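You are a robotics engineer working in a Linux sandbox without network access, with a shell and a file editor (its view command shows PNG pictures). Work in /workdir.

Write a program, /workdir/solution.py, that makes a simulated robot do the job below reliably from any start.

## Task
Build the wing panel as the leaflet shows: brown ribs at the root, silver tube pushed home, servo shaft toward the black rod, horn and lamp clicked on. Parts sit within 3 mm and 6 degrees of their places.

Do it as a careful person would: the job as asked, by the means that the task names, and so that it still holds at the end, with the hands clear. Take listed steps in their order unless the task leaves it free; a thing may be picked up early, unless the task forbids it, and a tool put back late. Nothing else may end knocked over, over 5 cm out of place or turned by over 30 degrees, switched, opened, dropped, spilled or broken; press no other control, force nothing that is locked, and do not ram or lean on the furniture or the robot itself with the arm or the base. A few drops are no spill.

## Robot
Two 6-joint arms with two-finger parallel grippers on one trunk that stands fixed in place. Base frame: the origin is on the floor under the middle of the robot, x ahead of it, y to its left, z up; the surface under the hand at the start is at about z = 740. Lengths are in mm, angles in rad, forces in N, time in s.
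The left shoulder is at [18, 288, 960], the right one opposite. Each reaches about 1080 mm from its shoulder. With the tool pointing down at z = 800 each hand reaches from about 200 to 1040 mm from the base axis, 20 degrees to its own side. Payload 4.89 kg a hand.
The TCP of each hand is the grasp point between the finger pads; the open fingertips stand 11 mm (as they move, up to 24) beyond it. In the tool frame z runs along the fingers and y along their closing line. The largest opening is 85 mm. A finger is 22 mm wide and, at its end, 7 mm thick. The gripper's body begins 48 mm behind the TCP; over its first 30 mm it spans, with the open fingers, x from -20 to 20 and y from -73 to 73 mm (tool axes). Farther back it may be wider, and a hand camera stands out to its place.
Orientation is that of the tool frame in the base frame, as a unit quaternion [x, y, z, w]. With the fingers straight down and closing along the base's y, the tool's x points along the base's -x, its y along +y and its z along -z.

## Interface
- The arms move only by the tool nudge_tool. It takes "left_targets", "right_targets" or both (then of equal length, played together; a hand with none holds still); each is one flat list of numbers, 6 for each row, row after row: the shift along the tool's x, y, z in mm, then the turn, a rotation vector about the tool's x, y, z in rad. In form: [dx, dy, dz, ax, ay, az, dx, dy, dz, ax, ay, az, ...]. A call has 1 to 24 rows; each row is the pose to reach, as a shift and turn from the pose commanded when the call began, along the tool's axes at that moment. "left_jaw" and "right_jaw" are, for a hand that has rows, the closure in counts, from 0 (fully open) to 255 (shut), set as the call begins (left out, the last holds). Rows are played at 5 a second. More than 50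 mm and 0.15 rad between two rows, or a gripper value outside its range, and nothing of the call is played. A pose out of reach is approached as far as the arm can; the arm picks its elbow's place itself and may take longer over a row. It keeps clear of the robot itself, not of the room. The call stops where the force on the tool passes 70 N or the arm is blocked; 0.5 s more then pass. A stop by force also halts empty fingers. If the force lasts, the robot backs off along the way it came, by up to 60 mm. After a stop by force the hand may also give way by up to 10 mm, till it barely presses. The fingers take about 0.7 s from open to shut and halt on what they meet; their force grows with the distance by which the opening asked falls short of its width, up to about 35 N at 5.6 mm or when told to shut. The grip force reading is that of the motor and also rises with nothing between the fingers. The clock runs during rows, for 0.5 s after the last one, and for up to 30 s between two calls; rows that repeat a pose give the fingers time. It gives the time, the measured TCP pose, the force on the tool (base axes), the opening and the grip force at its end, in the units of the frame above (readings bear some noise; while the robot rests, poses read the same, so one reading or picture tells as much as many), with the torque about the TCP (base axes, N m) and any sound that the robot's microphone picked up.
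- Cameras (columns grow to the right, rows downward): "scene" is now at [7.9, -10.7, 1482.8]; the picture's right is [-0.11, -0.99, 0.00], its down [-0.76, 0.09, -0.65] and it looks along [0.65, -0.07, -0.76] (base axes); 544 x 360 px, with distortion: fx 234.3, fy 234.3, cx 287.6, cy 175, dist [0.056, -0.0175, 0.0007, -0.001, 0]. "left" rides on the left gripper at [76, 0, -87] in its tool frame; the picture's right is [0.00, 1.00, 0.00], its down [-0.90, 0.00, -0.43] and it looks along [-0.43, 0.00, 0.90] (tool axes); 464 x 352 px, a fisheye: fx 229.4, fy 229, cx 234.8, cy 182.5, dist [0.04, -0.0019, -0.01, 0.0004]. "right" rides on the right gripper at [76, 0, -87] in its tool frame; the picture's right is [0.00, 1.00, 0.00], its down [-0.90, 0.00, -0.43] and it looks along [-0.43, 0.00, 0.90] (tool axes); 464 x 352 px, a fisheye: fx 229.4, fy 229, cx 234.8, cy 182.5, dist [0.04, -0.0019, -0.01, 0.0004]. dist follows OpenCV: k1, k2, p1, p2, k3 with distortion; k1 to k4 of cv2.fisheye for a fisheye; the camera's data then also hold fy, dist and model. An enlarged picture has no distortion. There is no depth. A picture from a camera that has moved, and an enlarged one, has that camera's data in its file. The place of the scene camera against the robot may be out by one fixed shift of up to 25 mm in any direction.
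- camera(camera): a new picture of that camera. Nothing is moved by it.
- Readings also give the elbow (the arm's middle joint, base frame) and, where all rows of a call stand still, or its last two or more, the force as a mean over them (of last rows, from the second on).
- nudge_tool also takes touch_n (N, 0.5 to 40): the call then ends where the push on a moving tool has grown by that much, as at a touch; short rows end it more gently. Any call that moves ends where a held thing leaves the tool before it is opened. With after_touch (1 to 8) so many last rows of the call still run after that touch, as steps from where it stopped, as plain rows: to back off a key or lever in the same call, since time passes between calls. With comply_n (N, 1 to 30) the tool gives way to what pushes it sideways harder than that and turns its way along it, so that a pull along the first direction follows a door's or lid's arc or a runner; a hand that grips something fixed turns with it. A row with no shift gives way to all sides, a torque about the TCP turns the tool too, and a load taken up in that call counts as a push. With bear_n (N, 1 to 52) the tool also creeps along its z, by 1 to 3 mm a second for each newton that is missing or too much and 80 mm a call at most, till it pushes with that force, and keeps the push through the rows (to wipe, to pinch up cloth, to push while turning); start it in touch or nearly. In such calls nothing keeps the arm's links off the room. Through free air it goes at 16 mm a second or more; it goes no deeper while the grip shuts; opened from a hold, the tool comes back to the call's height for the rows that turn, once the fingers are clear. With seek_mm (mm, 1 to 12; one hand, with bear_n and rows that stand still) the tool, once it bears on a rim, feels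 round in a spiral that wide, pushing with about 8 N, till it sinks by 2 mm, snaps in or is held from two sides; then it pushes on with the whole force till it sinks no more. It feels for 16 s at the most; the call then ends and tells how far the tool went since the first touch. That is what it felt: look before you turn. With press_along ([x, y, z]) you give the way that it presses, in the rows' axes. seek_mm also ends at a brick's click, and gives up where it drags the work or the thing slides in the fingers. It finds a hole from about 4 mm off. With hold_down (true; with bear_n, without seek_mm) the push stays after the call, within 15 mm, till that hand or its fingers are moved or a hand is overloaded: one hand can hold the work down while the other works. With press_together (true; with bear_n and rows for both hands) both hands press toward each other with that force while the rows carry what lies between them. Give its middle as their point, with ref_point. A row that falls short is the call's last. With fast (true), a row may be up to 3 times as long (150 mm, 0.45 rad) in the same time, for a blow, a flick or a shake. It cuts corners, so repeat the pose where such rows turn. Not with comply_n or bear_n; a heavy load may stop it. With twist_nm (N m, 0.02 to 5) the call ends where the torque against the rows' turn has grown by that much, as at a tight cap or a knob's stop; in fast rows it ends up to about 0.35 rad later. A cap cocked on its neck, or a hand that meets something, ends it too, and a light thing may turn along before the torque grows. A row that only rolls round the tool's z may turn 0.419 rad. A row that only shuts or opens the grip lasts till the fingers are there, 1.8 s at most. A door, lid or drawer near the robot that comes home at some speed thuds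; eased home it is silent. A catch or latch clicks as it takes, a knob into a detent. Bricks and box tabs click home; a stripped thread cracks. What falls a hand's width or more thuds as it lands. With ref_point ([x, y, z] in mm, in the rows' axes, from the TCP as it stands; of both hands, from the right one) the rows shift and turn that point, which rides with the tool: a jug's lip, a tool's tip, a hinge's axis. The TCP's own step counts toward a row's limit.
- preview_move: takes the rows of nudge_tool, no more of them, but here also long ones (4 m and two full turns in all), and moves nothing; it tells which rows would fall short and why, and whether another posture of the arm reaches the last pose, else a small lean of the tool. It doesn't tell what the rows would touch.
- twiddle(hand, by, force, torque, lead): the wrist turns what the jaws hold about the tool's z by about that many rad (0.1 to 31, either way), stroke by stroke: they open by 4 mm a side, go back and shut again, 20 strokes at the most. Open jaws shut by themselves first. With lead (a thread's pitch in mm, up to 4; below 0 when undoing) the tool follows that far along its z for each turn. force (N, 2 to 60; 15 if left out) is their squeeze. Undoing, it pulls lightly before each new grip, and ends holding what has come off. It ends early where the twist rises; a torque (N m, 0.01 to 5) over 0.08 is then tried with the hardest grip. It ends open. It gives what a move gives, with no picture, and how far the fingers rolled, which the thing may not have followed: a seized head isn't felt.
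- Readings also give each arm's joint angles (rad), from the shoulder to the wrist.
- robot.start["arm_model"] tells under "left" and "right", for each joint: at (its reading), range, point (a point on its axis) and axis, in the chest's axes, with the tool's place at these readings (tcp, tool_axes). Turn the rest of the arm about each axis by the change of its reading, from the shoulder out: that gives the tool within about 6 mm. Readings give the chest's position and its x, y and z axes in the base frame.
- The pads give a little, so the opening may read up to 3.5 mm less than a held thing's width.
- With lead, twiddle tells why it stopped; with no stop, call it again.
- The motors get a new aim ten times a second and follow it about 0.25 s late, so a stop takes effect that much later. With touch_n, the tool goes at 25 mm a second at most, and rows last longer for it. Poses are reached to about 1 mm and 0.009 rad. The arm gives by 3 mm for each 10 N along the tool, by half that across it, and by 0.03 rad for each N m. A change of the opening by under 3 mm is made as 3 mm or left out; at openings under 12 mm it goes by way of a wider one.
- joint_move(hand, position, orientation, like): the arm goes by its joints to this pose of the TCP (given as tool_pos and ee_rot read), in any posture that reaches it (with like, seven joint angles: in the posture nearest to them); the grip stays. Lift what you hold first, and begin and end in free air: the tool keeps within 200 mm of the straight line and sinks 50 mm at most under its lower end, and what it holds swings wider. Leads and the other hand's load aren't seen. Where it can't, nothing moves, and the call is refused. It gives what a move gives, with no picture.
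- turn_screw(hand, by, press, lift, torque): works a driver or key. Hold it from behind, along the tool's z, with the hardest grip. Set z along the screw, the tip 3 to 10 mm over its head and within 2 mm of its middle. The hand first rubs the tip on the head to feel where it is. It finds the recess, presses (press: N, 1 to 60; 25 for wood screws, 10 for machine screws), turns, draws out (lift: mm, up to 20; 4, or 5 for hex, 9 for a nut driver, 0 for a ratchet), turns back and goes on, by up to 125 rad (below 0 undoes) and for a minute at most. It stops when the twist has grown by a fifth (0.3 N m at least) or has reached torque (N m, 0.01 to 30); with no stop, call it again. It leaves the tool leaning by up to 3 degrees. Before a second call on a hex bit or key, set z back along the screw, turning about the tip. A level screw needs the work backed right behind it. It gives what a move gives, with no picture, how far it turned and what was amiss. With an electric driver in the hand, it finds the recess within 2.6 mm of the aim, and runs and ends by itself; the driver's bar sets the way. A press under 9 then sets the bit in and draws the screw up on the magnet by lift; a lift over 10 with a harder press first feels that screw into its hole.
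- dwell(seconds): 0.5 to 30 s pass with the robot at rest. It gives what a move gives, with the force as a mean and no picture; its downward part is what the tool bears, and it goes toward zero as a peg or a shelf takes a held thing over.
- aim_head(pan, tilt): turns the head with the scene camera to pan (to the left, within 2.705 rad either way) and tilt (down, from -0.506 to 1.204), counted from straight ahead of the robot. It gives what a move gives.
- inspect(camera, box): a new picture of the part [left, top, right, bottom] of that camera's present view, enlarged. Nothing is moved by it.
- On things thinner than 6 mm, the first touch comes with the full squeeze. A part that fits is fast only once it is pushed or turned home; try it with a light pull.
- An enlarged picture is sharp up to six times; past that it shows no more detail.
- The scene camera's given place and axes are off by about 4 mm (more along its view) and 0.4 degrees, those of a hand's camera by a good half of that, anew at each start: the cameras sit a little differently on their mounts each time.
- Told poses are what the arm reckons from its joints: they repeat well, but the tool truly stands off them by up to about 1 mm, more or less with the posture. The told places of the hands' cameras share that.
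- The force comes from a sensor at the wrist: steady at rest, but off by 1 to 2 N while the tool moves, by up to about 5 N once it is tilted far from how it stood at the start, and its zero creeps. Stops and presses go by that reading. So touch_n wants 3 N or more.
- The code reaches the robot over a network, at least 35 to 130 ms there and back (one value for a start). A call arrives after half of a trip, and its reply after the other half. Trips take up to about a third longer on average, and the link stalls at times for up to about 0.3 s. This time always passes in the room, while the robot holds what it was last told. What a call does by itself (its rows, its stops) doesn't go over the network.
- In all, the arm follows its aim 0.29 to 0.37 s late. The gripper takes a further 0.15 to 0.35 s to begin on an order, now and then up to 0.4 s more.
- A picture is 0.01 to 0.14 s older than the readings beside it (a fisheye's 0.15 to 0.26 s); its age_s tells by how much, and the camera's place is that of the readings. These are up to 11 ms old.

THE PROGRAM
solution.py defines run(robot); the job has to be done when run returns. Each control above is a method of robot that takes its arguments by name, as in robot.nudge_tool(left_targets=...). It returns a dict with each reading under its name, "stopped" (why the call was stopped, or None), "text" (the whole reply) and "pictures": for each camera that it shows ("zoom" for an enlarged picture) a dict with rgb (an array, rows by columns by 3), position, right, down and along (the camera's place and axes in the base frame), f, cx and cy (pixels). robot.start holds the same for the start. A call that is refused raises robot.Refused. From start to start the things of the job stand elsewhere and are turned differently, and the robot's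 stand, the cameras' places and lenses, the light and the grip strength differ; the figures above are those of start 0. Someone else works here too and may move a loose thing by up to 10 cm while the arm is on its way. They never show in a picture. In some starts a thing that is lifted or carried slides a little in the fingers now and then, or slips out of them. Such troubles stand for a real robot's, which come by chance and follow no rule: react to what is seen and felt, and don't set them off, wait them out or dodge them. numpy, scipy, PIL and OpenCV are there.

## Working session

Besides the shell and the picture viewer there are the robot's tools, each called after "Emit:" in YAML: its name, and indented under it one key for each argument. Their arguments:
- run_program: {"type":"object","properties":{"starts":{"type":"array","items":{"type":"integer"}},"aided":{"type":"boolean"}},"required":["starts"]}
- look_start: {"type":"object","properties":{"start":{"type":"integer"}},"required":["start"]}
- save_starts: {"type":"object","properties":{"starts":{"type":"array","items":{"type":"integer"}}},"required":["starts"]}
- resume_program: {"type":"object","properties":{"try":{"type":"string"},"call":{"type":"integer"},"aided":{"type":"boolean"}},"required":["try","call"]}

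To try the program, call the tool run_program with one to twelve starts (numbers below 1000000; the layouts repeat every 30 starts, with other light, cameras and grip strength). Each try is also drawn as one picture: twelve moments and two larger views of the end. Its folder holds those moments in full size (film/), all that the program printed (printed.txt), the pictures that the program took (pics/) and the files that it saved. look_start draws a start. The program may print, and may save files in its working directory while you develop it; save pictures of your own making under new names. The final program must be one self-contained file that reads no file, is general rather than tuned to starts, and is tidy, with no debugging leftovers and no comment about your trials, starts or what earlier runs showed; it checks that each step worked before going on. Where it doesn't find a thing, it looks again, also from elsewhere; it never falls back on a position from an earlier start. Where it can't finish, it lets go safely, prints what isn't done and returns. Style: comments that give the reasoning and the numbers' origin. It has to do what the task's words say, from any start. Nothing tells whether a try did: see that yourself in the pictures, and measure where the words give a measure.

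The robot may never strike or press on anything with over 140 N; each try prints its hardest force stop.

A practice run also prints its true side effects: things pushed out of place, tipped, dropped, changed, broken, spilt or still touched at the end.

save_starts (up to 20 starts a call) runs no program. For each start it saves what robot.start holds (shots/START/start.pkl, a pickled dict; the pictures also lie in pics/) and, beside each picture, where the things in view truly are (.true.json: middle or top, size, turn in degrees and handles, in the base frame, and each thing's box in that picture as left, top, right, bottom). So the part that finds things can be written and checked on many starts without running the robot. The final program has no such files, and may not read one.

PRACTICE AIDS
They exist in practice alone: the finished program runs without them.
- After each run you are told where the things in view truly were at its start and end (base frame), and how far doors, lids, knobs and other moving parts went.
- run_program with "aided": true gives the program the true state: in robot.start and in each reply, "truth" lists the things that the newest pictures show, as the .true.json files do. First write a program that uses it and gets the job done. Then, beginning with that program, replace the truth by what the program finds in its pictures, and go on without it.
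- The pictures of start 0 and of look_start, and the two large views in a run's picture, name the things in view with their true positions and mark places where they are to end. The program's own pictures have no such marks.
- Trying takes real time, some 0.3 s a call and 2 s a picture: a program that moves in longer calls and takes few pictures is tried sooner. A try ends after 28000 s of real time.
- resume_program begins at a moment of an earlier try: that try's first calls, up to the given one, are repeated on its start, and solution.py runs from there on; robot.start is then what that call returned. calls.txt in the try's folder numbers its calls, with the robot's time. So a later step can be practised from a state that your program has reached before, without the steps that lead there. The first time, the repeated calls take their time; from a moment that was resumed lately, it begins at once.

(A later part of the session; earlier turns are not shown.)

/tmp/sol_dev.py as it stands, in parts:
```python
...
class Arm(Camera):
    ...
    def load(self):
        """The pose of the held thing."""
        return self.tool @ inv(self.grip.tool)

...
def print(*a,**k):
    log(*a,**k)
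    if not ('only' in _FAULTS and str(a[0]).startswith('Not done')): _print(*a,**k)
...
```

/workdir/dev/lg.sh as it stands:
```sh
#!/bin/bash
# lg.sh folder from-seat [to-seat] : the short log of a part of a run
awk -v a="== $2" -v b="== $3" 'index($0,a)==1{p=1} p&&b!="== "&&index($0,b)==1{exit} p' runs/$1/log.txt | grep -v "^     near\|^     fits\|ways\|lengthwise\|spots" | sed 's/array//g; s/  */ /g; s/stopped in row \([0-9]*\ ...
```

```bash
cd /workdir; cat dev/src/60_build.py
```

```text
# ---------------------------------------------------------------------------------------------- building

@dataclass
class Seat:
    """A place of the wing and the kind of part that belongs there."""
    name: str
    kind: Kind
    pose: np.ndarray        # in the frame of the base
    entry: float            # mm from where the part may first touch to home
    base: 'Seat' = None     # the seat of the part that it goes on; None for the jig
    clicks: bool = False
    slack: float = 1.8      # mm from home within which a touch is taken for the seat's end
    beyond: float = 3.5     # mm past home that the hand aims at, to be sure of that touch
    way: tuple = (0, 0, 1)  # out of the seat
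    butts: bool = False     # whether the part is then slid against the stop at the root
    part: Thing = None

    @property
    def target(self):
        return (self.base.part.pose if self.base else np.eye(4)) @ self.pose


def leaflet_steps():
    """The seats in the leaflet's order."""
    spanwise = math.pi / 2
    tip = Seat('wing tip', WING_TIP, frame(25, TIP_SLOT, BED), 9.4)
    mount = Seat('servo mount', SERVO_MOUNT, frame(30, -215, 45.6), 12.4)
    servo = Seat('servo', AILERON_SERVO, frame(z=-6.2), 18.6, mount)
    # If the lower spar stood out by 1 mm, the wing tip would come down on its end and lever the ribs out.
    return [Seat('lower spar', SPRUCE_SPAR, frame(0, -163.6, BED, spanwise), 7.3, butts=True),
            *(Seat(f'rib {number}', BROWN_RIB if number <= 3 else BALSA_RIB, frame(25, y, BED), 9.4)
              for number, y in enumerate(SLOTS, 1)),
            tip,
            Seat('front top spar', SPRUCE_SPAR, frame(0, -163.6, 52, spanwise), 6),
            Seat('rear top spar', SPRUCE_SPAR, frame(60, -163.6, 44.3, spanwise), 7),
            Seat('trailing edge', EDGE_STRIP, frame(122.6, -157, BED, -spanwise), 7),
            Seat('black rod', CARBON_ROD, frame(-46, -163.6, 45.2, spanwise), 7.5),
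            # The tube passes the three brown ribs and ends at the fourth rib. It is aimed half a mm short of that,
            # since a push would tilt the rib and work the top spars along. It is lined up with its tip over the mat.
            Seat('silver tube', SILVER_TUBE, frame(22, -40, 40, spanwise), 160, way=(0, 1, 0), slack=5, beyond=0),
            mount, servo,
            Seat('lamp', RED_LAMP, frame(-0.8, 2, 28.1), 6.1, tip, True, 3.2),
            Seat('horn', SERVO_HORN, frame(SHAFT, 0, 29.6), 4.8, servo, True, 3.2)]


TOP_SPARS = Shape([box((-5, 5), (-339, 11), (52, 58)), box((55, 65), (-339, 11), (44.3, 50.3))])
RUBS = ((0, 0), (1, 0), (-1, 0), (0, 1), (0, -1), (2, 0), (-2, 0))     # mm; the seats are tightest along x


class Builder(Planner):
    def __init__(self, robot):
        super().__init__(robot)
        self.seats = leaflet_steps()

    def arms_for(self, part):
        """The left arm reaches the whole jig with ease, so it comes first unless the part lies to the right of it."""
        return self.arms if part.pose[1, 3] > -330 else self.arms[::-1]

    def sight(self, part, target, arms, loyalty):
        """Looks at the part from where a hand will take it; gives that hand, or None if the part isn't there."""
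        shape, take = part.shape, self.choose_take(part, target, arms)
        if take:
            arm, opening, views = take.arm, take.opening, [self.standoff(take, 60)]
        else:
            arm, opening = arms[0], 40
            views = [frame(*carry(part.pose, shape.middle)[:2], shape.top(part.pose) + 70) @ DOWN]
        if shape.radius > 100:
            # Only an end shows how a long part lies lengthwise.
            along = (inv(part.pose) @ views[0])[0, 3]
            views.insert(0, shifted(views[0], part.pose[:3, 0] * (math.copysign(shape.high[0] - 35, along) - along)))
        pictures = [self.view(arm, view, opening, around(shape, part.pose, 20)) for view in views]
        matcher = self.matcher(part, pictures)
        _, pose = matcher.recognise(part.pose, loyalty)
        if shape is RIB and slant(pose) < 0.4:
            # After a jolt, a rib leans in its slot.
            pose = matcher.rock(pose)
        seen = min(self.matcher(part, [picture]).support(pose) for picture in pictures)
        if slant(pose) > 0.4:
            # A fit that has sunk into what the part lies on would leave the fingers no room beside it.
            pose = raised(pose, np.clip(-self.room(shape, pose, part), 0, 2))
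        log('   sight', untwist(inv(part.pose) @ pose) * DEG, round(seen, 2))  #DEV
        show('sight', pictures, [(shape, pose, self.blockers(part))], part.kind.colour, part.pose, loyalty)  #DEV
        if seen < SEEN:
            part.lose(part.pose)
            return None
        part.pose = pose
        return arm

    def find(self, part, target):
        """Goes from guess to guess until a hand sees the part; gives that hand."""
        if part.unsure:
            part.lose(part.pose)
        if part.pose is not None:
            # From above, a rib or the trailing edge hardly shows which way round it is; the head saw that.
            loyalty = 0.3 if part.shape in (RIB, STRIP) or slant(part.pose) > 0.1 else 0.04
            if arm := self.sight(part, target, self.arms_for(part), loyalty):
                return arm
        for part.pose in self.guesses(part):
            if arm := self.sight(part, target, self.arms_for(part), 0.3):
                return arm
        raise Trouble(f'the {part.kind.name} was not found')

    @staticmethod
    def stood_up(hold):
        """The hold on a rib that was taken askew and has stood up on its lower edge as the fingers closed."""
        across = hold.tool[:3, 1] * np.sign(hold.grip.tool[1, 1])
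        pose = pivoted(hold.pose, carry(hold.pose, RIB.middle), arc(hold.pose[:3, 1], across))
        pose = raised(pose, RIB.bottom(hold.pose) - RIB.bottom(pose))
        log('   stood up', untwist(pose) * DEG)  #DEV
        return Hold(hold.arm, replace(hold.grip, tool=inv(pose) @ hold.tool, width=4, fitting=True), pose)

    def grasp(self, part, hold):
        """Goes in from the standoff and closes the fingers on the part."""
        arm, tool = hold.arm, hold.tool
        log('   grasp', arm.name, carry(hold.grip.tool, hold.grip.contact[:3, 3]), 'dir', hold.grip.tool[:3, 2], 'w', round(hold.grip.width, 1), 'lean', round(slant(tool @ DOWN), 2), 'roll', round(arm.posture(tool).roll, 2), 'cost', round(hold.cost, 1), 'call', self.link.robot.n)  #DEV
        arm.feel(tool, 5, 4)
        if norm((arm.tool - tool)[:3, 3]) > 2.4:
            self.failed_grips.append(tool[:3, 3])
            part.unsure = True
            raise Trouble(f'the fingers met something on their way to the {part.kind.name}')
        if self.room(gripper(round(hold.grip.width)), raised(tool, -1.5), part) < 0:
            # So shallow a grip cannot spare the arm's error of about 1 mm: the fingertips feel for the floor.
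            arm.feel(raised(tool, -3), 3, 0.7)
        miss = untwist(inv(tool) @ arm.tool)
        arm.set_fingers(0)
        log('   closed', arm.width, 'miss', miss * DEG, 'force', arm.reading('wrist_force'))  #DEV
        if part.shape is RIB and abs(arm.width - 4) < 1 and 0.2 < abs(hold.grip.tool[1, 1]) < 0.9:
            hold = self.stood_up(hold)
        if not max(1.5, hold.grip.width - 4.5) < arm.width < hold.grip.width + 2:
            arm.set_fingers(hold.opening)
            self.failed_grips.append(tool[:3, 3])
            part.lose(part.pose)
            raise Trouble(f'the fingers did not close on the {part.kind.name}')
        # The fingers centre and align the part; only along their faces does it keep the offset that it had.
        part.berth, part.snags = part.pose, 0
        arm.held, arm.grip = part, replace(hold.grip, tool=hold.grip.tool @ twist(miss * (1, 0, 1, 0, 1, 0)))
        part.pose = arm.load

    def release(self, hold):
        """Opens the fingers and backs them away."""
        arm = hold.arm
        arm.held.pose, arm.held = arm.load, None
        arm.set_fingers(hold.opening)
        arm.back_off(50)

    def clear_out(self, arm):
        """Lifts the hand off the work; a tube that is part way in the wing is first drawn out along itself."""
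        if arm.held and arm.held.kind is SILVER_TUBE and any(
                TUBE.gap(rib.shape, inv(arm.load) @ rib.pose, 1) < 0 or rib.shape.hides(
                    carry(inv(rib.pose) @ arm.load, [(-92, 0, 4)]), carry(inv(rib.pose) @ arm.load, (92, 0, 4)), -1)[0]
                for rib in self.others(arm.held) if rib.placed and rib.kind is BROWN_RIB):
            depth = SLOTS[0] + 20 - carry(arm.load, TUBE.corners)[:, 1].min()
            outward = arm.load[:3, 0] * np.sign(arm.load[1, 0])
            arm.feel(shifted(arm.tool, outward * depth), 8, 4)
        if arm.tool[2, 3] < 100:
            arm.move(arm.pulled_in(raised(arm.tool, 25)))

    def shove(self, part):
        """Shifts the part to a freer place with the shut fingers."""
        plan = self.way_out(part)
        if plan is None:
            self.failed_grips.append(carry(part.pose, part.shape.middle))
            raise Trouble(f'the fingers cannot get at the {part.kind.name}')
        arm, tool, presses, way = plan
        log('   shove', arm.name, tool[:3, 3], way, presses, 'call', self.link.robot.n)  #DEV
        self.travel(arm, raised(tool, max(12, part.shape.top(part.pose) + 30 - tool[2, 3])), 0)
        part.lose(shifted(part.pose, way))
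        if presses:
            arm.feel(raised(tool, -4), 3, 2)
            poses = arm.path(arm.tool, shifted(arm.tool, way), 6)
            arm.follow(poses[:1] + poses, bear_n=5, press_along=(-UP @ tool[:3, :3]).tolist())
        else:
            arm.feel(tool, 3, 3)
            arm.feel(shifted(arm.tool, way + 3 * unit(way)), 4, 3)
        log('   shoved', (arm.tool - tool)[:3, 3], arm.reading('wrist_force'), self.link.reply['stopped'])  #DEV

    def hand_over(self, giver, hold):
        """Takes the part to the meeting place, where the other hand looks at it and takes it over."""
        part, taker = giver.held, hold.arm
        self.travel(giver, hold.pose @ giver.grip.tool, room=15)
        part.pose = hold.pose
        try:
            self.travel(taker, hold.backed(130), hold.opening)
            taker.move(hold.backed(60))
            giver.move(hold.pose @ giver.grip.tool)
            pictures = [camera.look(around(part.shape, part.pose, 15)) for camera in (taker, giver, self.head)]
            for picture in pictures:
                picture.blockers = [giver.body, taker.body]
            matcher = self.matcher(part, pictures).about(giver.grip.tool @ giver.grip.contact)
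            seen, hold.pose = matcher.confirm(part.pose, (2, 2, 2, 0.03, 0.03, 0.02), (7, 4, 5, 0.1, 0.2, 0.05))
            log('   meeting', untwist(inv(part.pose) @ hold.pose) * DEG, round(seen, 2))  #DEV
            if seen < 0.2:
                raise Trouble(f'the {part.kind.name} is not seen in the fingers')
            taker.move(hold.backed(45))
            self.grasp(part, hold)
            self.release(Hold(giver, giver.grip, hold.pose))
        finally:
            idle = giver if taker.held else taker
            idle.back_off(90)
            self.park(idle)

    def lay_down(self, arm, target=None):
        """Lays the held part on a free place, if it can be in a way that helps toward the target."""
        part = arm.held
        take = Hold(arm, arm.grip, arm.load)
        hold = self.stopover(part, take, target) or self.stopover(part, take)
        if hold:
            log('   lay down', untwist(hold.pose) * DEG, 'call', self.link.robot.n)  #DEV
            self.travel(arm, raised(hold.tool, 25))
        # With no such place, it is set down where it is.
        arm.feel(hold.tool if hold else raised(arm.tool, -part.shape.bottom(arm.load)), 4, 2.5)
        self.release(hold or take)
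        part.unsure = True

    def pictures_of(self, arm, part, target, near):
        """Pictures of a part at its seat, anchored to the jig by a wide one that takes in the near points."""
        pictures = [arm.look(near)]
        if part.shape.radius < 50:
            pictures.append(arm.look(np.vstack([around(part.shape, pose, 10) for pose in (part.pose, target)])))
        elif part.kind is SILVER_TUBE:
            pictures.append(arm.look(around(TUBE, part.pose, 5)))
        self.anchor(arm, pictures)
        if part.shape.radius > 50:
            pictures.append(self.head.look(around(part.shape, part.pose, 20)))
            pictures[-1].blockers.append(arm.body)
            self.anchor(self.head, pictures[-1:])
        return pictures

    def measure(self, arm, seat):
        """Sees how the held part sits in the fingers and where its seat is, both in the same pictures."""
        part, shape, colour = arm.held, arm.held.shape, arm.held.kind.colour
        part.pose = arm.load
        near = carry(arm.tool, box((-15, 110), (-60, 60), (20, 50)))
        if part.kind is SILVER_TUBE:
            near = box((-30, 80), (-10, 60), (BED, 55))
        pictures = self.pictures_of(arm, part, seat.target, near)
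        if shape.radius < 50:
            pictures = pictures[1:]
        # A part can slide along the fingers' faces and pivot between them; the thin trailing edge can also roll.
        matcher = Matcher(pictures, shape, 'pale' if colour == 'white' else colour, self.blockers(part),
                          arm.grip.tool @ arm.grip.contact)
        spread = (6 * (not shape.slender), 0, 5, 0.12 * (part.kind is EDGE_STRIP), 0.12, 0)
        seen, pose = matcher.confirm(part.pose, (0.7, 0.4, 0.3, 0.005, 0.005, 0.01), spread)
        if shape.slender:
            pose = self.matcher(part, pictures[-1:]).lengthwise(pose)
        log('   held', untwist(inv(part.pose) @ pose) * DEG, round(seen, 2), 'jig', untwist(arm.jig)[:3], 'call', self.link.robot.n)  #DEV
        if seen < 0.2:
            raise Trouble(f'the {part.kind.name} is not seen in the fingers')
        part.pose, arm.grip = pose, replace(arm.grip, tool=inv(pose) @ arm.tool)
        if seat.base:
            base = seat.base.part
            before = base.pose  #DEV
            base.pose = self.matcher(base, pictures).refine(base.pose, (1, 1, 0.2, 0.01, 0.01, 0.03))
            log('   base', untwist(inv(before) @ base.pose) * DEG)  #DEV
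            show('base', pictures, [(base.shape, base.pose, self.blockers(base))])  #DEV
        elif seat.kind is SERVO_MOUNT:
            spars = [thing for thing in self.things if thing.kind is SPRUCE_SPAR]
            shift = Matcher(pictures, TOP_SPARS, 'spruce', self.blockers(*spars)).refine(
                np.eye(4), (1, 1e-3, 1e-3, 1e-5, 1e-5, 1e-5))
            log('   spars', untwist(shift))  #DEV
            seat.pose = frame(30 + shift[0, 3] - seat.pose[0, 3]) @ seat.pose

    def put(self, seat, hold):
        """Lowers the held part into its seat, or slides the tube in, and lets go."""
        arm, part, way = hold.arm, hold.arm.held, np.array(seat.way, float)
        likeness, is_tube = inv(seat.target) @ hold.pose, seat.kind is SILVER_TUBE
        sideways = np.array([[1.0, 0, 0], np.cross(way, (1, 0, 0))])

        def tool_at(distance, shift=(0, 0)):
            return shifted(seat.target @ likeness @ arm.grip.tool, way * distance + shift @ sideways)

        def short():
            return (arm.tool - tool_at(0))[:3, 3] @ way

        def line_up(hover):
            """Measures and corrects until that changes little; gives the shift that is still called for."""
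            for gap in (hover, 7, 7, 7):
                before = tool_at(seat.entry + gap)
                arm.move(before)
                self.measure(arm, seat)
                change = untwist(inv(before) @ tool_at(seat.entry + gap))
                if gap == 7 and norm(change[:3]) + part.shape.radius * norm(change[3:]) < 2.5:
                    break
            arm.move(tool_at(seat.entry + 3))
            # The arm shifts by whole mm, and turns by steps of 0.01 rad, which tells at the far end of the tube.
            lead = (-TUBE.high[0], 0, 4) if is_tube else part.shape.middle
            return np.round(sideways @ (carry(seat.target @ likeness, lead) - carry(arm.load, lead)))

        def goes_home(aim, rubs):
            """Where it jams, the part is rubbed sideways under a light push.

            A rib is easily pushed over, so the tube creeps, and is drawn back before each new aim."""
            for rub in rubs:
                if any(rub):
                    arm.move(tool_at(short() + (3 if is_tube else -1), aim + rub))
                arm.feel(tool_at(-seat.beyond, aim + rub), *((4, 0.7) if is_tube else (5, 1.5)))
                log('   feel', aim + rub, untwist(inv(seat.target @ likeness) @ arm.load) * DEG, arm.reading('wrist_force'), self.link.reply['stopped'])  #DEV
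                if short() < seat.slack:
                    return not seat.clicks or self.click(arm, tool_at(-16, rub))
            # That near home the part is in its guides; whether it sits right shows once the fingers are off it.
            return len(rubs) > 1 and short() < 4 and not seat.clicks

        # A long part that has pivoted in the fingers hangs much lower at one end.
        hover = 22 if part.shape.slender else 7
        self.travel(arm, tool_at(seat.entry + hover + 6), room=hover + 1)
        for rubs in (RUBS[:1], RUBS, RUBS):
            if goes_home(line_up(hover), rubs):
                if seat.butts:
                    arm.feel(frame(y=5) @ arm.tool, 4, 0.5)
                    log('   butt', untwist(inv(seat.target @ likeness) @ arm.load) * DEG, arm.reading('wrist_force'), self.link.reply['stopped'])  #DEV
                self.release(hold)
                part.pose = seat.target
                return
            arm.move(shifted(arm.tool, way * (seat.entry + hover - short())))
            if not self.seating(part, Hold(arm, arm.grip, arm.load), seat.target):
                raise Trouble('as it sits in the fingers, they would be in the way')
        raise Trouble(f'the {seat.name} does not go home')

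    def click(self, arm, beyond):
        """Presses toward a pose beyond the seat, harder each time, until the part is heard to snap on."""
        self.link.heard = ''
        for force in (12, 18, 24, 30):
            arm.feel(beyond, force, 1.5)
            log('   press', force, arm.tool[:3, 3] - beyond[:3, 3] - 16 * UP, arm.reading('wrist_force'), self.link.heard)  #DEV
            if 'snap' in self.link.heard or 'click' in self.link.heard:
                return True
        return False

    def inspect(self, arm, part):
        """Sees how a part sits that has just been put in its seat."""
        tilt, target = min(0.15, 6 / part.shape.radius), part.pose
        pictures = self.pictures_of(arm, part, target, carry(arm.tool, box((-30, 110), (-60, 60), (70, 100))))
        seen, pose = self.matcher(part, pictures).confirm(target, (1, 1, 0.2, 0.005, 0.005, tilt / 8),
                                                          (6 * (not part.shape.slender), 4, 6, 0.03, tilt, tilt))
        if part.shape.slender:
            self.park(arm)
            pictures = [self.head.look(around(part.shape, target, 40))]
            self.anchor(self.head, pictures)
            pose = self.matcher(part, pictures).lengthwise(pose, 70)
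        log('   placed', untwist(inv(target) @ pose) * DEG, round(seen, 2))  #DEV
        part.pose = pose
        if seen < SEEN:
            part.lose(target)

    @staticmethod
    def at_home(part, seat):
        """Whether no corner of the part is more than the task's 3 mm from its place."""
        return part.pose is not None and any(part.shape.apart(part.pose @ likeness, seat.target) < 3
                                             for likeness in part.kind.likenesses)

    def pick_up(self, part, target, arm):
        """Takes the part that the arm has sighted; gives the arm that then holds it, or None if neither gets at it."""
        take = self.choose_take(part, target, [arm])
        if take is None and self.choose_take(part, target, [self.partner(arm)]):
            arm = self.sight(part, target, [self.partner(arm)], 0.3)
            if arm is None:
                raise Trouble(f'the {part.kind.name} is not where it was seen')
            take = self.choose_take(part, target, [arm])
        if take is None:
            return None
        self.travel(arm, self.standoff(take, 15), take.opening, 5)
        self.grasp(part, take)
        self.clear_out(arm)
        return arm

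    def make_room(self, part, target):
        """Frees a part that the fingers can't get at, by setting a neighbour aside or else by shoving it."""
        other = self.obstacle(part, target)
        log('   make room', other and (other.kind.name, other.pose[:3, 3]))  #DEV
        arm = other and self.pick_up(other, None, self.find(other, None))
        if arm:
            self.lay_down(arm)
        else:
            self.shove(part)

    def deliver(self, arm, seat):
        """Takes the held part to its seat, or else one step nearer to that."""
        part = arm.held
        take = Hold(arm, arm.grip, arm.load)
        hold = self.seating(part, take, seat.target)
        if hold is None and part.shape.radius > 50:
            if meeting := self.handover(part, take, self.seatings(part, seat.target)):
                self.hand_over(arm, meeting)
                arm = meeting.arm
                hold = self.seating(part, replace(meeting, grip=arm.grip), seat.target)
        if hold is None:
            self.lay_down(arm, seat.target)
            return
        self.put(seat, hold)
        if not seat.clicks:
            self.inspect(arm, part)
        if self.at_home(part, seat):
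            seat.part = part

    def free_hands(self):
        for arm in self.arms:
            self.clear_out(arm)
            if arm.held:
                self.lay_down(arm)

    def fit(self, seat):
        """Gets a part into the seat, with as many new beginnings as slips and moved parts call for."""
        loose = [thing for thing in self.things if thing.kind is seat.kind and not thing.placed]
        loose.sort(key=lambda thing: FREE if thing.pose is None else norm((thing.pose - seat.target)[:3, 3]))
        for attempt in range(16):
            try:
                if attempt:
                    self.free_hands()
                for thing in self.things:
                    # A neighbour that slipped as it was set aside may be in the way again.
                    if thing.pose is None and thing.trace is not None and thing not in loose:
                        self.find(thing, None)
                part = min(loose, key=lambda thing: thing.snags)
                arm = self.find(part, seat.target)
                if self.at_home(part, seat) and not seat.clicks:
                    seat.part = part
                elif arm := self.pick_up(part, seat.target, arm):
                    self.deliver(arm, seat)
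                else:
                    # A part that is hemmed in may come free as the others of its kind are used.
                    part.snags, part.unsure = part.snags + 1, True
                    if all(thing.snags for thing in loose):
                        self.make_room(part, seat.target)
            except Trouble as trouble:
                print(f'{seat.name}: {trouble}')
            if seat.part:
                seat.part.placed = True
                return
        raise Trouble(f'the {seat.name} could not be fitted')

    def true_up(self, seat):
        """Looks at the servo mount again and slides it back where pressing on the horn has shifted it."""
        part = seat.part
        for _ in range(4):
            try:
                self.free_hands()
                hold = next(self.holds(part, seat.target, part.kind.fitting_grips, self.arms))
                self.travel(hold.arm, hold.backed(50), hold.opening)
                part.pose = seat.target
                self.inspect(hold.arm, part)
                if part.pose is None:
                    raise Trouble('it is not seen in its place')
                if norm((part.pose - seat.target)[:3, 3]) < 1.6:
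                    return
                hold.pose = part.pose
                self.grasp(part, hold)
                hold.arm.feel(seat.target @ hold.arm.grip.tool, 8, 1)
                self.release(hold)
            except Trouble as trouble:
                print(f'{seat.name}: {trouble}')
        seat.part = None

    def prepare(self):
        self.find_jig()
        self.survey()
        for thing in self.things:  #DEV
            log(thing.kind.name if thing.kind else '-', None if thing.pose is None else (untwist(thing.pose) * DEG)[[0, 1, 5]].round(), end='; ')  #DEV
        for arm in self.arms:
            self.calibrate(arm)

    def build(self):
        for seat in self.seats:
            if seat.part is None:
                log('==', seat.name, 'call', self.link.robot.n, 't', self.link.reply['clock']); snapshot(self)  #DEV
                self.fit(seat)
        self.true_up(next(seat for seat in self.seats if seat.kind is SERVO_MOUNT))

    def finish(self):
        """Leaves the hands empty and clear of the work, and tells what is not done."""
        try:
            self.free_hands()
            for arm in self.arms:
                self.park(arm)
        except Trouble as trouble:
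            print(trouble)
        missing = [seat.name for seat in self.seats if seat.part is None]
        print(f'Not done: {", ".join(missing)}.' if missing else 'The wing panel is built.')


def run(robot):
    builder = Builder(robot)
    try:
        builder.prepare()
        builder.build()
    except Trouble as trouble:
        print(trouble)
    finally:
        builder.finish()
```

```bash
cd /workdir; sed -n 268,335p dev/src/50_job.py; dev/lg.sh 041_start4 "rear top" zzz | sed -n 1,140p
```

```text
    def way_round(self, arm, part, pose):
        """The trailing edge's pose with its thick side right, which shows only in a slanting view across it."""
        middle = carry(pose, STRIP.middle)
        tools = [frame(*middle + 70 * UP, yaw_of(pose) + side * math.pi / 2) @ DOWN @ frame(x=55) for side in (1, -1)]
        pictures = [self.view(arm, tool, 85, middle + box(*[(-50, 50)] * 2, (0,))) for tool in tools
                    if arm.reaches(arm.pulled_in(tool))]
        matcher = self.matcher(part, pictures).about(frame(*STRIP.middle))
        pose = max((matcher.rock(pose @ WEDGE @ end @ inv(WEDGE)) for end in END_FOR_END), key=matcher.sharpness)
        log('   way round', round(matcher.sharpness(pose), 2), pose[:3, 0], pose[:3, 2], len(pictures))  #DEV
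        show('round', pictures, [(STRIP, pose, self.blockers(part))])  #DEV
        lying = STRIP.settle(pose)
        return part.kind.plain(lying if STRIP.apart(pose, lying) < 2.5 else pose)

    def guesses(self, part):
        """Poses at which a missing part may be: a clear one at once, doubtful ones at the end of each round.

        Where the fingers have failed before, it may have been something else that was seen."""
        self.panorama()
        for holder in self.holders():
            self.refit(holder, [self.overview], 45)
        self.overview.weigh(part.kind.colour, self.blockers(part))
        for spots in self.spots(part):
            doubtful = []
            for spot in spots:
                seen, pose = self.examine(part, spot)
                seen -= seen and 0.07 * self.failures(carry(pose, part.shape.middle), 25)
                if seen > 0.42:
                    yield pose
                elif seen > 0.25:
                    doubtful.append((seen, pose))
            yield from (pose for _, pose in sorted(doubtful, key=lambda fit: -fit[0]))

    def failures(self, point, radius):
        return sum(norm(point - failed) < radius for failed in self.failed_grips)

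    def park(self, arm):
        goal = inv(arm.jig) @ arm.parking
        if norm((arm.tool - goal)[:3, 3]) > 30:
            arm.move(arm.pulled_in(raised(arm.tool, max(0, 130 - arm.tool[2, 3]))))
            arm.move(goal)

    def travel(self, arm, goal, opening=None, room=10.0):
        """Takes the hand, and what it holds, up, across and down to the goal, as low as keeps that room."""
        if not self.partner(arm).held:
            self.park(self.partner(arm))
        loads = [(gripper(round(max(arm.width, opening or 0))), np.eye(4))]
        loads += [(arm.held.shape, inv(arm.grip.tool))] if arm.held else []
        start = arm.tool

        def clear(legs):
            poses = [pose for a, b in zip(legs, legs[1:]) for pose in [a] + arm.path(a, b, 20)]
            return all(arm.posture(pose).spare > 0 and self.room(shape, pose @ offset, arm.held, enough=room) >= room
                       for pose in poses for shape, offset in loads)

        for height, detour in product(range(80, 280, 15), (False, True)):
            ends = [arm.pulled_in(raised(pose, max(0, height - pose[2, 3]))) for pose in (start, goal)]
            # The detour keeps to the front of the table, where a long part can turn clear of the leaflet.
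            legs = [ends[0], *(frame(min(0, -50 - pose[0, 3])) @ pose for pose in ends if detour), ends[1]]
            if clear(legs):
                break
        else:
            raise Trouble(f'there is no clear way for the {arm.name} arm')
        if norm(legs[0] - start) > 2:
            arm.move(legs[0])
        arm.resync()
        for before, pose in zip(legs, (*legs[1:], goal)):
            if norm(pose - before) > 0.01 or opening:
                arm.move(pose, opening)
== rear top spar call 452 t 590.4
 discover [-87. -148. 15.] 0.73 (([-78.36, -147.23, 2.9]), ([0.01, -1. , -0.]), ([-0., -0., 1.])) call 470
 sight [-0.27 0.21 0.01 0.02 0.05 -0.01] 0.67
 make room None
 shove left [-86.34 -147.02 30.1] [-8. -0.05 0.] True call 479
 shoved [-8.54 -0.48 -0.67] [0.5, -0.6, 1.0] None
 discover [-87. -148. 15.] 0.73 (([-78.24, -147.09, 2.89]), ([0.01, -1. , -0.]), ([-0., -0., 1.])) call 504
 sight [-0.01 0.18 0. 0.01 0.02 -0.06] 0.62
 make room None
 shove left [-86.24 -147.13 30.07] [-8. -0.05 0.] True call 513
 shoved [-8.44 -0.31 -0.69] [0.3, -0.1, 1.4] None
 discover [-87. -148. 15.] 0.72 (([-78.06, -147.28, 2.85]), ([0.01, -1. , -0.]), ([-0., -0., 1.])) call 538
 sight [-0.02 0.17 0. 0.03 0.05 0.03] 0.69
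 make room None
 shove left [-86.07 -147.32 30.04] [-8. -0.06 0.] True call 547
 shoved [-7.68 -0.2 -0.47] [0.6, -0.8, 0.9] None
 discover [-87. -148. 15.] 0.73 (([-78.14, -147.12, 2.89]), ([0.01, -1. , -0.]), ([-0., -0., 1.])) call 572
 sight [0.25 0.17 -0.02 0.01 -0.01 -0.05] 0.68
 make room None
 shove left [-86.14 -147.42 30.03] [-8. -0.04 0.] True call 581
 shoved [-8.64 -0.76 -0.27] [0.5, -0.5, 4.7] None
 discover [-86. -149. 15.] 0.73 (([-77.88, -147.43, 2.9]), ([0.01, -1. , -0.]), ([-0., -0., 1.])) call 606
 sight [0.24 0.32 -0.01 0.02 0.01 0.] 0.66
 make room None
 shove left [-85.74 -147.73 30.06] [-12.94 -7.59 0.] True call 615
 shoved [-12.63 -7.57 -2.06] [0.4, -0.8, 0.3] None
 discover [-86. -150. 15.] 0.73 (([-78.08, -148.63, 3.]), ([0.01, -1. , -0.]), ([-0., -0., 1.])) call 640
 sight [0.25 0.16 -0.02 0.02 0. -0.03] 0.66
 make room None
 shove left [-86.1 -148.93 30.16] [-8. -0.06 0.] True call 649
 shoved [-7.76 -0.68 -0.35] [0.8, -0.8, 2.0] None
 discover [-86. -150. 15.] 0.73 (([-78.01, -148.64, 2.96]), ([0.01, -1. , -0.]), ([-0., -0., 1.])) call 674
 sight [-0.01 -0.03 -0.01 0.03 0.02 0.03] 0.71
 make room None
 shove left [-78.75 -61.13 29.96] [-8. -0.06 0.] True call 683
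 shoved [-7.24 -0.72 1.75] [1.9, 0.2, 5.2] None
 discover [-95. -150. 15.] 0.73 (([-85.97, -148.87, 2.85]), ([-0.01, 1. , 0.]), ([-0., -0., 1.])) call 708
 sight [0.22 0.02 0.16 -0. 0.27 -0.1] 0.81
 grasp left [60. 0. 3.] dir [0. 0. -1.] w 10.0 lean 0.0 roll -0.99 cost 5.9 call 719
rear top spar: the fingers met something on their way to the spar
 discover [-95. -149. 15.] 0.73 (([-85.96, -148.89, 2.83]), ([-0.01, 1. , 0.]), ([-0., -0., 1.])) call 739
 sight [-0.26 0.01 0.08 -0. 0.12 -0.09] 0.8
 grasp left [60. 0. 3.] dir [0. 0. -1.] w 10.0 lean 0.0 roll -0.99 cost 9.0 call 750
 closed 10.0 miss [-0.42 -0.02 -1.7 0.05 -0.07 -0.03] force [0.3, 0.0, 0.6]
 meeting [2.95 1.13 1.35 0.63 -0.25 0.15] 0.62
 grasp right [-6.5 0. 3.] dir [-0. -0. 1.] w 10.0 lean 1.57 roll -0.01 cost 0.4 call 770
 closed 10.0 miss [0.46 -0.53 -0.73 0.08 -1.39 1.08] force [-1.4, 2.4, 0.7]
rear top spar: the right arm fell short
 lay down [-140. -590. 8.53 127.29 127.29 0.] call 782
rear top spar: the right arm fell short
 lay down [-140. -590. 8.53 127.29 127.29 0.] call 785
rear top spar: the right arm fell short
rear top spar: the right arm fell short
rear top spar: the right arm fell short
rear top spar: the right arm was stopped: stop
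rear top spar: the right arm fell short
rear top spar: the right arm fell short
FAILED rear top spar the rear top spar could not be fitted
given up
the right arm was stopped: stop
Not done: rear top spar, trailing edge, black rod, silver tube, servo mount, servo, lamp, horn.
OFF: ['lower spar [1.0, 0.4, 1.9]', 'rib 1 [1.4, 0.7, 1.8]', 'rib 2 [1.3, -0.3, 1.8]', 'rib 3 [1.2, 0.7, 1.8]', 'rib 4 [1.1, -0.3, 1.9]
```

```bash
cd /workdir; sed -n '765,800p' runs/041_start4/calls.txt | cut -c1-330; python3 - <<'E'
import pickle
r=pickle.load(open('/workdir/runs/041_start4/rec.pkl','rb'))
print(type(r), len(r))
print(r[-1] if not isinstance(r,dict) else list(r)[:10])
E
```

```text
765 1146.8 s nudge_tool
766 1147.8 s nudge_tool
767 1147.9 s inspect
768 1148.0 s inspect
769 1148.1 s inspect
770 1149.5 s nudge_tool
771 1152.7 s nudge_tool
772 1154.1 s nudge_tool
773 1154.9 s nudge_tool
774 1156.3 s nudge_tool
775 1157.2 s nudge_tool
776 1158.4 s nudge_tool
777 1159.8 s nudge_tool
778 1160.9 s nudge_tool
779 1165.5 s nudge_tool
780 1166.7 s nudge_tool
781 1167.5 s joint_move
782 1168.4 s nudge_tool
783 1169.3 s joint_move
784 1170.5 s nudge_tool
785 1173.5 s nudge_tool
786 1174.4 s joint_move
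787 1179.3 s nudge_tool
788 1180.3 s nudge_tool
789 1183.1 s nudge_tool
790 1184.5 s nudge_tool
791 1185.4 s nudge_tool
792 1186.6 s nudge_tool
793 1187.8 s nudge_tool
794 1189.5 s nudge_tool
795 1191.5 s nudge_tool
796 1193.5 s nudge_tool
797 1194.6 s nudge_tool
798 1195.6 s nudge_tool
799 1196.5 s nudge_tool
800 1197.5 s nudge_tool
<class 'tuple'> 3
{'stopped': None, 'text': 'clock: 0.0\nleft_tool_pos: [578.2, 136.8, 1038.5]\nleft_ee_rot: [0.001, 1.0, 0.0, 0.0]\nleft_wrist_force: [0.0, 0.0, 0.0]\nleft_moment: [0.0, 0.0, 0.0]\nleft_width: 85.2\nleft_gripper_force: 0.0\nleft_joint angles: [0.272, 0.225, 0.0, 1.588, 1.812, 1.571, 0.269]\nleft_elbow: [149.1, 387.8, 1373.9]\nright_tool_pos: [508.0, -369.7, 1046.2]\nright_ee_rot: [0.0, 1.0, 0.0, 0.0]\nright_wrist_force: [0.0, 0.0, 0.0]\nright_moment: [0.0, 0.0, 0.0]\nright_width: 85.2\nright_gripper_force: 0.1\nright_joint angles: [-0.19, -0.119, 0.0, 1.93, 1.812, 1.571, -0.19]\nright_elbow: [12.0, -404.0, 1382.0]\nchest position: [-0.2, 0.0, 960.1]\nchest axes: [[1.0, 0.0004, 0.0], [-0.0004, 1.0, 0.0], [0.0, 0.0, 1.0]]\nhead pan, tilt: [-0.099, 0.892]', 'clock': 0.0, 'left_tool_pos': [578.2, 136.8, 1038.5], 'left_ee_rot': [0.001, 1.0, 0.0, 0.0], 'left_wrist_force': [0.0, 0.0, 0.0], 'left_moment': [0.0, 0.0, 0.0], 'left_width': 85.2, 'left_gripper_force': 0.0, 'left_joint angles': [0.272, 0.225, 0.0, 1.588, 1.812, 1.571, 0.269], 'left_elbow': [149.1, 387.8, 1373.9], 'right_tool_pos': [508.0, -369.7, 1046.2], 'right_ee_rot': [0.0, 1.0, 0.0, 0.0], 'right_wrist_force': [0.0, 0.0, 0.0], 'right_moment': [0.0, 0.0, 0.0], 'right_width': 85.2, 'right_gripper_force': 0.1, 'right_joint angles': [-0.19, -0.119, 0.0, 1.93, 1.812, 1.571, -0.19], 'right_elbow': [12.0, -404.0, 1382.0], 'chest position': [-0.2, 0.0, 960.1], 'chest axes': [[1.0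, 0.0004, 0.0], [-0.0004, 1.0, 0.0], [0.0, 0.0, 1.0]], 'head pan, tilt': [-0.099, 0.892], 'truth': [{'name': 'spruce spar', 'centre': [426.0, 34.0, 757.0], 'size': [350.0, 10.0, 6.0], 'yaw': -90.0, 'tilt': 0, 'foot_top_z': [754.0, 760.0]}, {'name': 'spruce spar', 'centre': [460.0, 34.0, 757.0], 'size': [350.0, 10.0, 6.0], 'yaw': -90.0, 'tilt': 0, 'foot_top_z': [754.0, 760.0]}, {'name': 'spruce spar', 'centre': [494.0, 34.0, 757.0], 'size': [350.0, 10.0, 6.0], 'yaw': -90.0, 'tilt': 0, 'foot_top_z': [754.0, 760.0]}, {'name': 'plywood rib', 'centre': [706.0, -386.0, 759.0], 'size': [4.0, 170.0, 28.0], 'yaw': -103.0, 'tilt': 0, 'foot_top_z': [745.0, 773.0]}, {'name': 'plywood rib', 'centre': [726.0, -298.0, 759.0], 'size': [4.0, 170.0, 28.0], 'yaw': -103.0, 'tilt': 0, 'foot_top_z': [745.0, 773.0]}, {'name': 'plywood rib', 'centre': [693.0, -444.0, 759.0], 'size': [4.0, 170.0, 28.0], 'yaw': -103.0, 'tilt': 0, 'foot_top_z': [745.0, 773.0]}, {'name': 'balsa rib', 'centre': [733.0, -268.0, 759.0], 'size': [4.0, 170.0, 28.0], 'yaw': -103.0, 'tilt': 0, 'foot_top_z': [745.0, 773.0]}, {'name': 'balsa rib', 'centre': [713.0, -356.0, 759.0], 'size': [4.0, 170.0, 28.0], 'yaw': -103.0, 'tilt': 0, 'foot_top_z': [745.0, 773.0]}, {'name': 'balsa rib', 'centre': [700.0, -415.0, 759.0], 'size': [4.0, 170.0, 28.0], 'yaw': -103.0, 'tilt': 0, 'foot_top_z': [745.0, 773.0]}, {'name': 'balsa rib', 'centre': [719.0, -327.0, 759.0], 'size': [4.0, 170.0, 28.0], 'yaw': -103.0, 'tilt': 0, 'foot_top_z': [745.0, 773.0]}, {'name': 'white wing tip', 'centre': [504.0, -421.0, 757.0], 'size': [22.0, 170.0, 34.0], 'yaw': -119.0, 'tilt': 0, 'foot_top_z': [740.0, 774.0]}, {'name': 'carbon rod', 'centre': [641.0, 372.0, 757.0], 'size': [350.0, 6.0, 6.0], 'yaw': -5.0, 'tilt': 15, 'foot_top_z': [753.0, 761.0]}, {'name':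 'aluminium joiner tube', 'centre': [638.0, 337.0, 758.0], 'size': [185.0, 8.0, 8.0], 'yaw': -5.0, 'tilt': 15, 'foot_top_z': [753.0, 763.0]}, {'name': 'trailing edge strip', 'centre': [645.0, 415.0, 756.0], 'size': [336.0, 25.0, 6.0], 'yaw': -5.0, 'tilt': 5, 'foot_top_z': [752.0, 760.0]}, {'name': 'servo mount', 'centre': [793.0, 264.0, 747.0], 'size': [23.0, 66.0, 15.0], 'yaw': 152.0, 'tilt': 0, 'foot_top_z': [740.0, 755.0]}, {'name': 'aileron servo', 'centre': [617.0, 222.0, 757.0], 'size': [39.0, 13.0, 34.0], 'yaw': -52.0, 'tilt': 0, 'foot_top_z': [740.0, 774.0]}], 'pictures': {'scene': {'position': array([   6. ,   -9.2, 1480.3]), 'right': array([-0.0992, -0.9951,  0.    ]), 'down': array([-0.7742,  0.0771, -0.6282]), 'along': array([ 0.6251, -0.0623, -0.7781]), 'f': 252.7, 'cx': 287.6, 'cy': 175.0, 'fy': 252.8, 'dist': array([ 0.056 , -0.0175,  0.0007, -0.001 ,  0.    ]), 'model': 'radial', 'age_s': 0.023, 'rgb': None}, 'right': {'position': array([ 432.2, -369.7, 1132.5]), 'right': array([ 1.e-04,  1.e+00, -1.e-03]), 'down': array([9.027e-01, 3.000e-04, 4.304e-01]), 'along': array([ 0.4304, -0.001 , -0.9027]), 'f': 229.4, 'cx': 234.8, 'cy': 182.5, 'fy': 229.0, 'dist': array([ 0.04  , -0.0019, -0.01  ,  0.0004]), 'model': 'fisheye', 'age_s': 0.222, 'rgb': None}, 'left': {'position': array([ 501.7,  136.9, 1125. ]), 'right': array([ 0.0022,  1.    , -0.0017]), 'down': array([ 0.9024, -0.0013,  0.4308]), 'along': array([ 0.4308, -0.0026, -0.9024]), 'f': 229.4, 'cx': 234.8, 'cy': 182.5, 'fy': 229.0, 'dist': array([ 0.04  , -0.0019, -0.01  ,  0.0004]), 'model': 'fisheye', 'age_s': 0.254, 'rgb': None}}}
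```

```bash
cd /workdir; ls dev; cat dev/build.sh; wc -l dev/*.py; sed -n 1,200p dev/head.py 2>/dev/null | head -150
```

```text
build.sh
cases.py
changes.py
dbg.py
disc.py
ed.py
fars.py
hooks.py
lenw.py
lg.sh
m_jig.py
m_parts.py
m_parts2.py
m_parts3.py
mont.py
parfit.py
routes.py
routes2.py
rp.py
src
src_v2
src_v3
src_v4
track.py
v1.py
xlib.py
#!/bin/bash
# [FAULTS="{...}"] build.sh [final | state-file]
cd /workdir
if [ "$1" = final ]; then cat dev/src/[0-9]*.py | grep -v '#DEV$' > solution.py; else cat dev/src/[0-9]*.py dev/hooks.py > solution.py
  if [ -n "$FAULTS" ]; then echo "_FAULTS.update($FAULTS)" >> solution.py; fi
  if [ -n "$1" ]; then python -c "
import sys,zlib,base64,re
f=sys.argv[1]; print('_STATE=%r; _OFFSET[0]=%s'%(base64.b64encode(zlib.compress(open(f,'rb').read())).decode(),re.findall(r'state_(\d+)',f)[0]))" $1 >> solution.py; fi
fi
python -c "import ast;ast.parse(open('/workdir/solution.py').read())"
   25 dev/cases.py
   13 dev/changes.py
   79 dev/dbg.py
   14 dev/disc.py
    8 dev/ed.py
   15 dev/fars.py
  137 dev/hooks.py
   18 dev/lenw.py
   31 dev/m_jig.py
   27 dev/m_parts.py
   36 dev/m_parts2.py
   36 dev/m_parts3.py
   18 dev/mont.py
   34 dev/parfit.py
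   34 dev/routes.py
   29 dev/routes2.py
   25 dev/rp.py
   10 dev/track.py
  105 dev/v1.py
   92 dev/xlib.py
  786 total
```

```bash
cd /workdir; cat dev/hooks.py | cut -c1-200; cat dev/rp.py
```

```text
# ---- development only
import pickle as _pk, io as _io, base64 as _b64, zlib as _zl
np.set_printoptions(precision=2,suppress=True,linewidth=170,legacy='1.25')
def _pack(r):
    r=dict(r); r['pictures']={k:{**v,'rgb':None} for k,v in r.get('pictures',{}).items()}
    r.pop('arm_model',None); r['text']=r.get('text','')[:2500]; return r
class _Enough(Exception): pass
_LIMIT=[10**9]
class _Rec:
    def __init__(s,robot):
        s._r=robot; s.start=robot.start; s.Refused=robot.Refused; s._f=open('rec.pkl','wb'); s.n=0
        _pk.dump(('start',{},_pack(robot.start)),s._f)
    def __getattr__(s,name):
        def f(**k):
            s.n+=1
            if s.n>_LIMIT[0]:
                _LIMIT[0]=10**9; raise _Enough()
            r=getattr(s._r,name)(**k)
            _pk.dump((name,k,_pack(r)),s._f); s._f.flush(); return r
        return f
def _names():
    return {k:v for k,v in globals().items() if isinstance(v,(Shape,Kind)) or (isinstance(v,type) and v.__module__==Shape.__module__)}
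def snapshot(builder):
    robot=builder.link.robot
    if getattr(robot,'replay',False) is True: return
    builder.link.reply=_pack(builder.link.reply)
    for c in (builder.head,*builder.arms): c.data={**c.data,'rgb':None}
    o=builder.overview; builder.overview=(cv2.imencode('.jpg',cv2.resize(o.rgb,None,fx=.25,fy=.25,interpolation=cv2.INTER_AREA))[1],o.focal/4,o.centre/4,o.pose,o.mat)
    with open(f'state_{robot.n+_OFFSET[0]}.pkl','wb') as f: _pickler(f,robot).dump(builder)
    builder.overview=o
def restore(data,robot):
    names={**_names(),'robot':robot}
    class U(_pk.Unpickler):
        def persistent_load(s,k): return gripper(*k) if isinstance(k,tuple) else names[k]
    b=U(_io.BytesIO(data)).load()
    if isinstance(getattr(b,'overview',None),tuple): b.overview=Picture(cv2.imdecode(b.overview[0],1),*b.overview[1:4],b.overview[4]); b.overview.mat=MAT
    return b
_run=run; _OFFSET=[0]; _STATE=None
def run(robot):
    robot=robot if getattr(robot,'replay',False) is True else _Rec(robot)
    if _STATE:
        builder=restore(_zl.decompress(_b64.b64decode(_STATE)),robot)
        builder.link.reply={**builder.link.reply,**robot.start}
        fresh=leaflet_steps()
        for old,new in zip(builder.seats,fresh): new.part=old.part
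        builder.seats=fresh
        Builder.prepare=lambda self:None
        Builder.__new__=lambda cls,*a:builder
        Builder.__init__=lambda self,*a:None
    _run(robot)
DEG=np.array([1,1,1,57.3,57.3,57.3]); _shown=[0]; SHOW=[None]
_cases=[]
def _pickler(f,robot=None):
    ids={id(v):k for k,v in _names().items()}; ids[id(robot)]='robot'
    class P(_pk.Pickler):
        def persistent_id(s,o): return ids.get(id(o)) or getattr(o,'_key',None) if isinstance(o,Shape) else ids.get(id(o)) if o is not None else None
    return P(f)
_gripper=gripper
def gripper(*a):
    g=_gripper(*a); g._key=a; return g
_picture=Camera.picture
def _numbered(self,*a):
    p=_picture(self,*a); p.call=self.link.robot.n; p.mat=self.mat
    if max(p.rgb.shape)>700 and not SHOW[0] and getattr(self.link.robot,'replay',False) is not True: cv2.imwrite(f'pano_{p.call}.jpg',p.rgb[:,:,::-1],[1,97,cv2.IMWRITE_JPEG_SAMPLING_FACTOR,0x111111])
    return p
Camera.picture=_numbered
def show(tag,pictures,items,*extra):
    _shown[0]+=1
    if SHOW[0]: return SHOW[0](_shown[0],tag,pictures,items)
    if not _cases: _cases.append(open('cases.pkl','wb'))
    f=_io.BytesIO(); _pickler(f).dump((tag,[(p.call,p.focal,p.centre,p.pose,p.mat,p.blockers) for p in pictures],items,extra))
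    _pk.dump(f.getvalue(),_cases[0]); _cases[0].flush()
_print=print; _log=[]
def log(*a,**k):
    # the long log goes to a file, so that the reply of a run stays short
    if _log==[]: _log.append(open('log.txt','w'))
    _print(*a,**k,file=_log[0],flush=True)
def print(*a,**k):
    log(*a,**k)
    if not ('only' in _FAULTS and str(a[0]).startswith('Not done')): _print(*a,**k)
# fault injection: the fingers are opened for a moment somewhere along a carry
_FAULTS={}; _fault={'rng':None,'due':{}}
_grasp=Builder.grasp
def _faulty_grasp(self,part,hold):
    _grasp(self,part,hold)
    if _fault['rng'] is None: _fault['rng']=np.random.default_rng([_FAULTS.get('seed',0),int(abs(self.left.jig[1,3])*7)])
    rng=_fault['rng']; p=_FAULTS.get(part.kind.name,_FAULTS.get('all',0)); part._tried=getattr(part,'_tried',0)+1; first=part._tried in _FAULTS.get('times',(1,))
    rows=_FAULTS.get('early',7) if rng.random()<_FAULTS.get('share',0.7) else _FAULTS.get('rows',22)
    _fault['due'][hold.arm.name]=int(rng.integers(2,rows)) if first and rng.random()<p else None
Builder.grasp=_faulty_grasp
_play=Arm.play
def _faulty_play(self,poses,opening=None,**o):
    due=_fault['due'].get(self.name)
    if due is None or not self.held or o: return _play(self,poses,opening,**o)
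    if due>=len(poses):
        _fault['due'][self.name]-=len(poses); return _play(self,poses,opening,**o)
    _fault['due'][self.name]=None; log('   INJECT')
    if due>1: _play(self,poses[:due-1])
    _play(self,poses[max(due-1,0):due+2],self.width+12)
    _play(self,[self.tool],0); return _play(self,[self.tool])
Arm.play=_faulty_play

# aided runs: how far each part truly ends from its place
_finish=Builder.finish
def _judged(self):
    _finish(self)
    if 'truth' not in self.link.reply: return
    self.head.aim((20,-160,0)); truth=self.link.reply['truth']; out=[]
    names={'spar':'spruce spar','brown rib':'plywood rib','balsa rib':'balsa rib','wing tip':'white wing tip','trailing edge':'trailing edge strip','black rod':'carbon rod','silver tube':'aluminium jo
    jig=self.left.jig
    for seat in self.seats:
        if seat.kind.name not in names or seat.part is None: continue
        target=seat.target if not seat.base else seat.base.pose@seat.pose
        want=carry(jig@target,seat.kind.shape.middle)+(0,0,0.7)
        errs=[np.array(t['centre'])-want for t in truth if t['name']==names[seat.kind.name]]
        e=min(errs,key=norm) if errs else np.full(3,999)
        if norm(e)>2.0: out.append(f'{seat.name} {e.round(1).tolist()}')
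    print('OFF:',out)
Builder.finish=_judged

# a seat gets so many calls; the run ends at the first seat that fails before the small parts
_fit=Builder.fit
def _bounded(self,seat):
    if seat.base and not seat.base.part: return
    if 'only' in _FAULTS and seat.name not in _FAULTS['only']: return
    _LIMIT[0]=self.link.robot.n+_FAULTS.get('limit',330)
    try: _fit(self,seat)
    except (Trouble,_Enough) as t:
        print('FAILED',seat.name,t or 'out of calls')
        if seat.kind.shape.radius>50 and seat.kind is not SILVER_TUBE: raise Trouble('given up')
        _LIMIT[0]=10**9; self.free_hands()
    finally: _LIMIT[0]=10**9
Builder.fit=_bounded
_true_up=Builder.true_up
Builder.true_up=lambda self,seat:seat.part and _true_up(self,seat)
"""rp.py folder state_call upto [cols] [scale] [tags]: replays a part of a run with the present code, drawing the fits"""
import sys,os,glob,importlib.util; sys.path.insert(0,'/workdir/dev')
from dbg import *
def devlib():
    src=''.join(open(f).read() for f in sorted(glob.glob('/workdir/dev/src/[0-9]*.py')))+open('/workdir/dev/hooks.py').read()
    open('/tmp/sol_dev.py','w').write(src); sys.path.insert(0,'/tmp')
    import sol_dev; sol_dev.log=sol_dev.print=print; return sol_dev
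def load(S,folder,call,upto=None,base=0):
    r=Replay(folder,upto); r.n=call-base
    b=S.restore(open(f'{folder}/state_{call}.pkl','rb').read(),r); return b
if __name__=='__main__':
    S=devlib(); folder=sys.argv[1]; call=int(sys.argv[2]); upto=int(sys.argv[3]); cols=int(sys.argv[4]) if len(sys.argv)>4 else 4
    sc=float(sys.argv[5]) if len(sys.argv)>5 else 1; tags=sys.argv[6].split(',') if len(sys.argv)>6 else None
    base=min(int(f.split('_')[-1][:-4]) for f in glob.glob(folder+'/state_*.pkl')); base=base if records(folder)[0][2].get('clock',0)>1 else 0
    b=load(S,folder,call,upto-base,base); ims=[]
    def show(n,tag,pictures,items):
        if tags and tag not in tags: return
        for p in pictures:
            im=None
            for (sh,T,bl),c in zip(items,((255,0,255),(0,255,255))): im=draw(S,p,sh,T,im,c,sc,bl)
            cv2.putText(im,f'{b.link.robot.n+base} {tag}',(3,14),0,.5,(0,0,255),1); ims.append(im)
    S.SHOW[0]=show
    try: b.build()
    except (End,S.Trouble) as e: print(e)
    if ims: tile(ims,cols)
```

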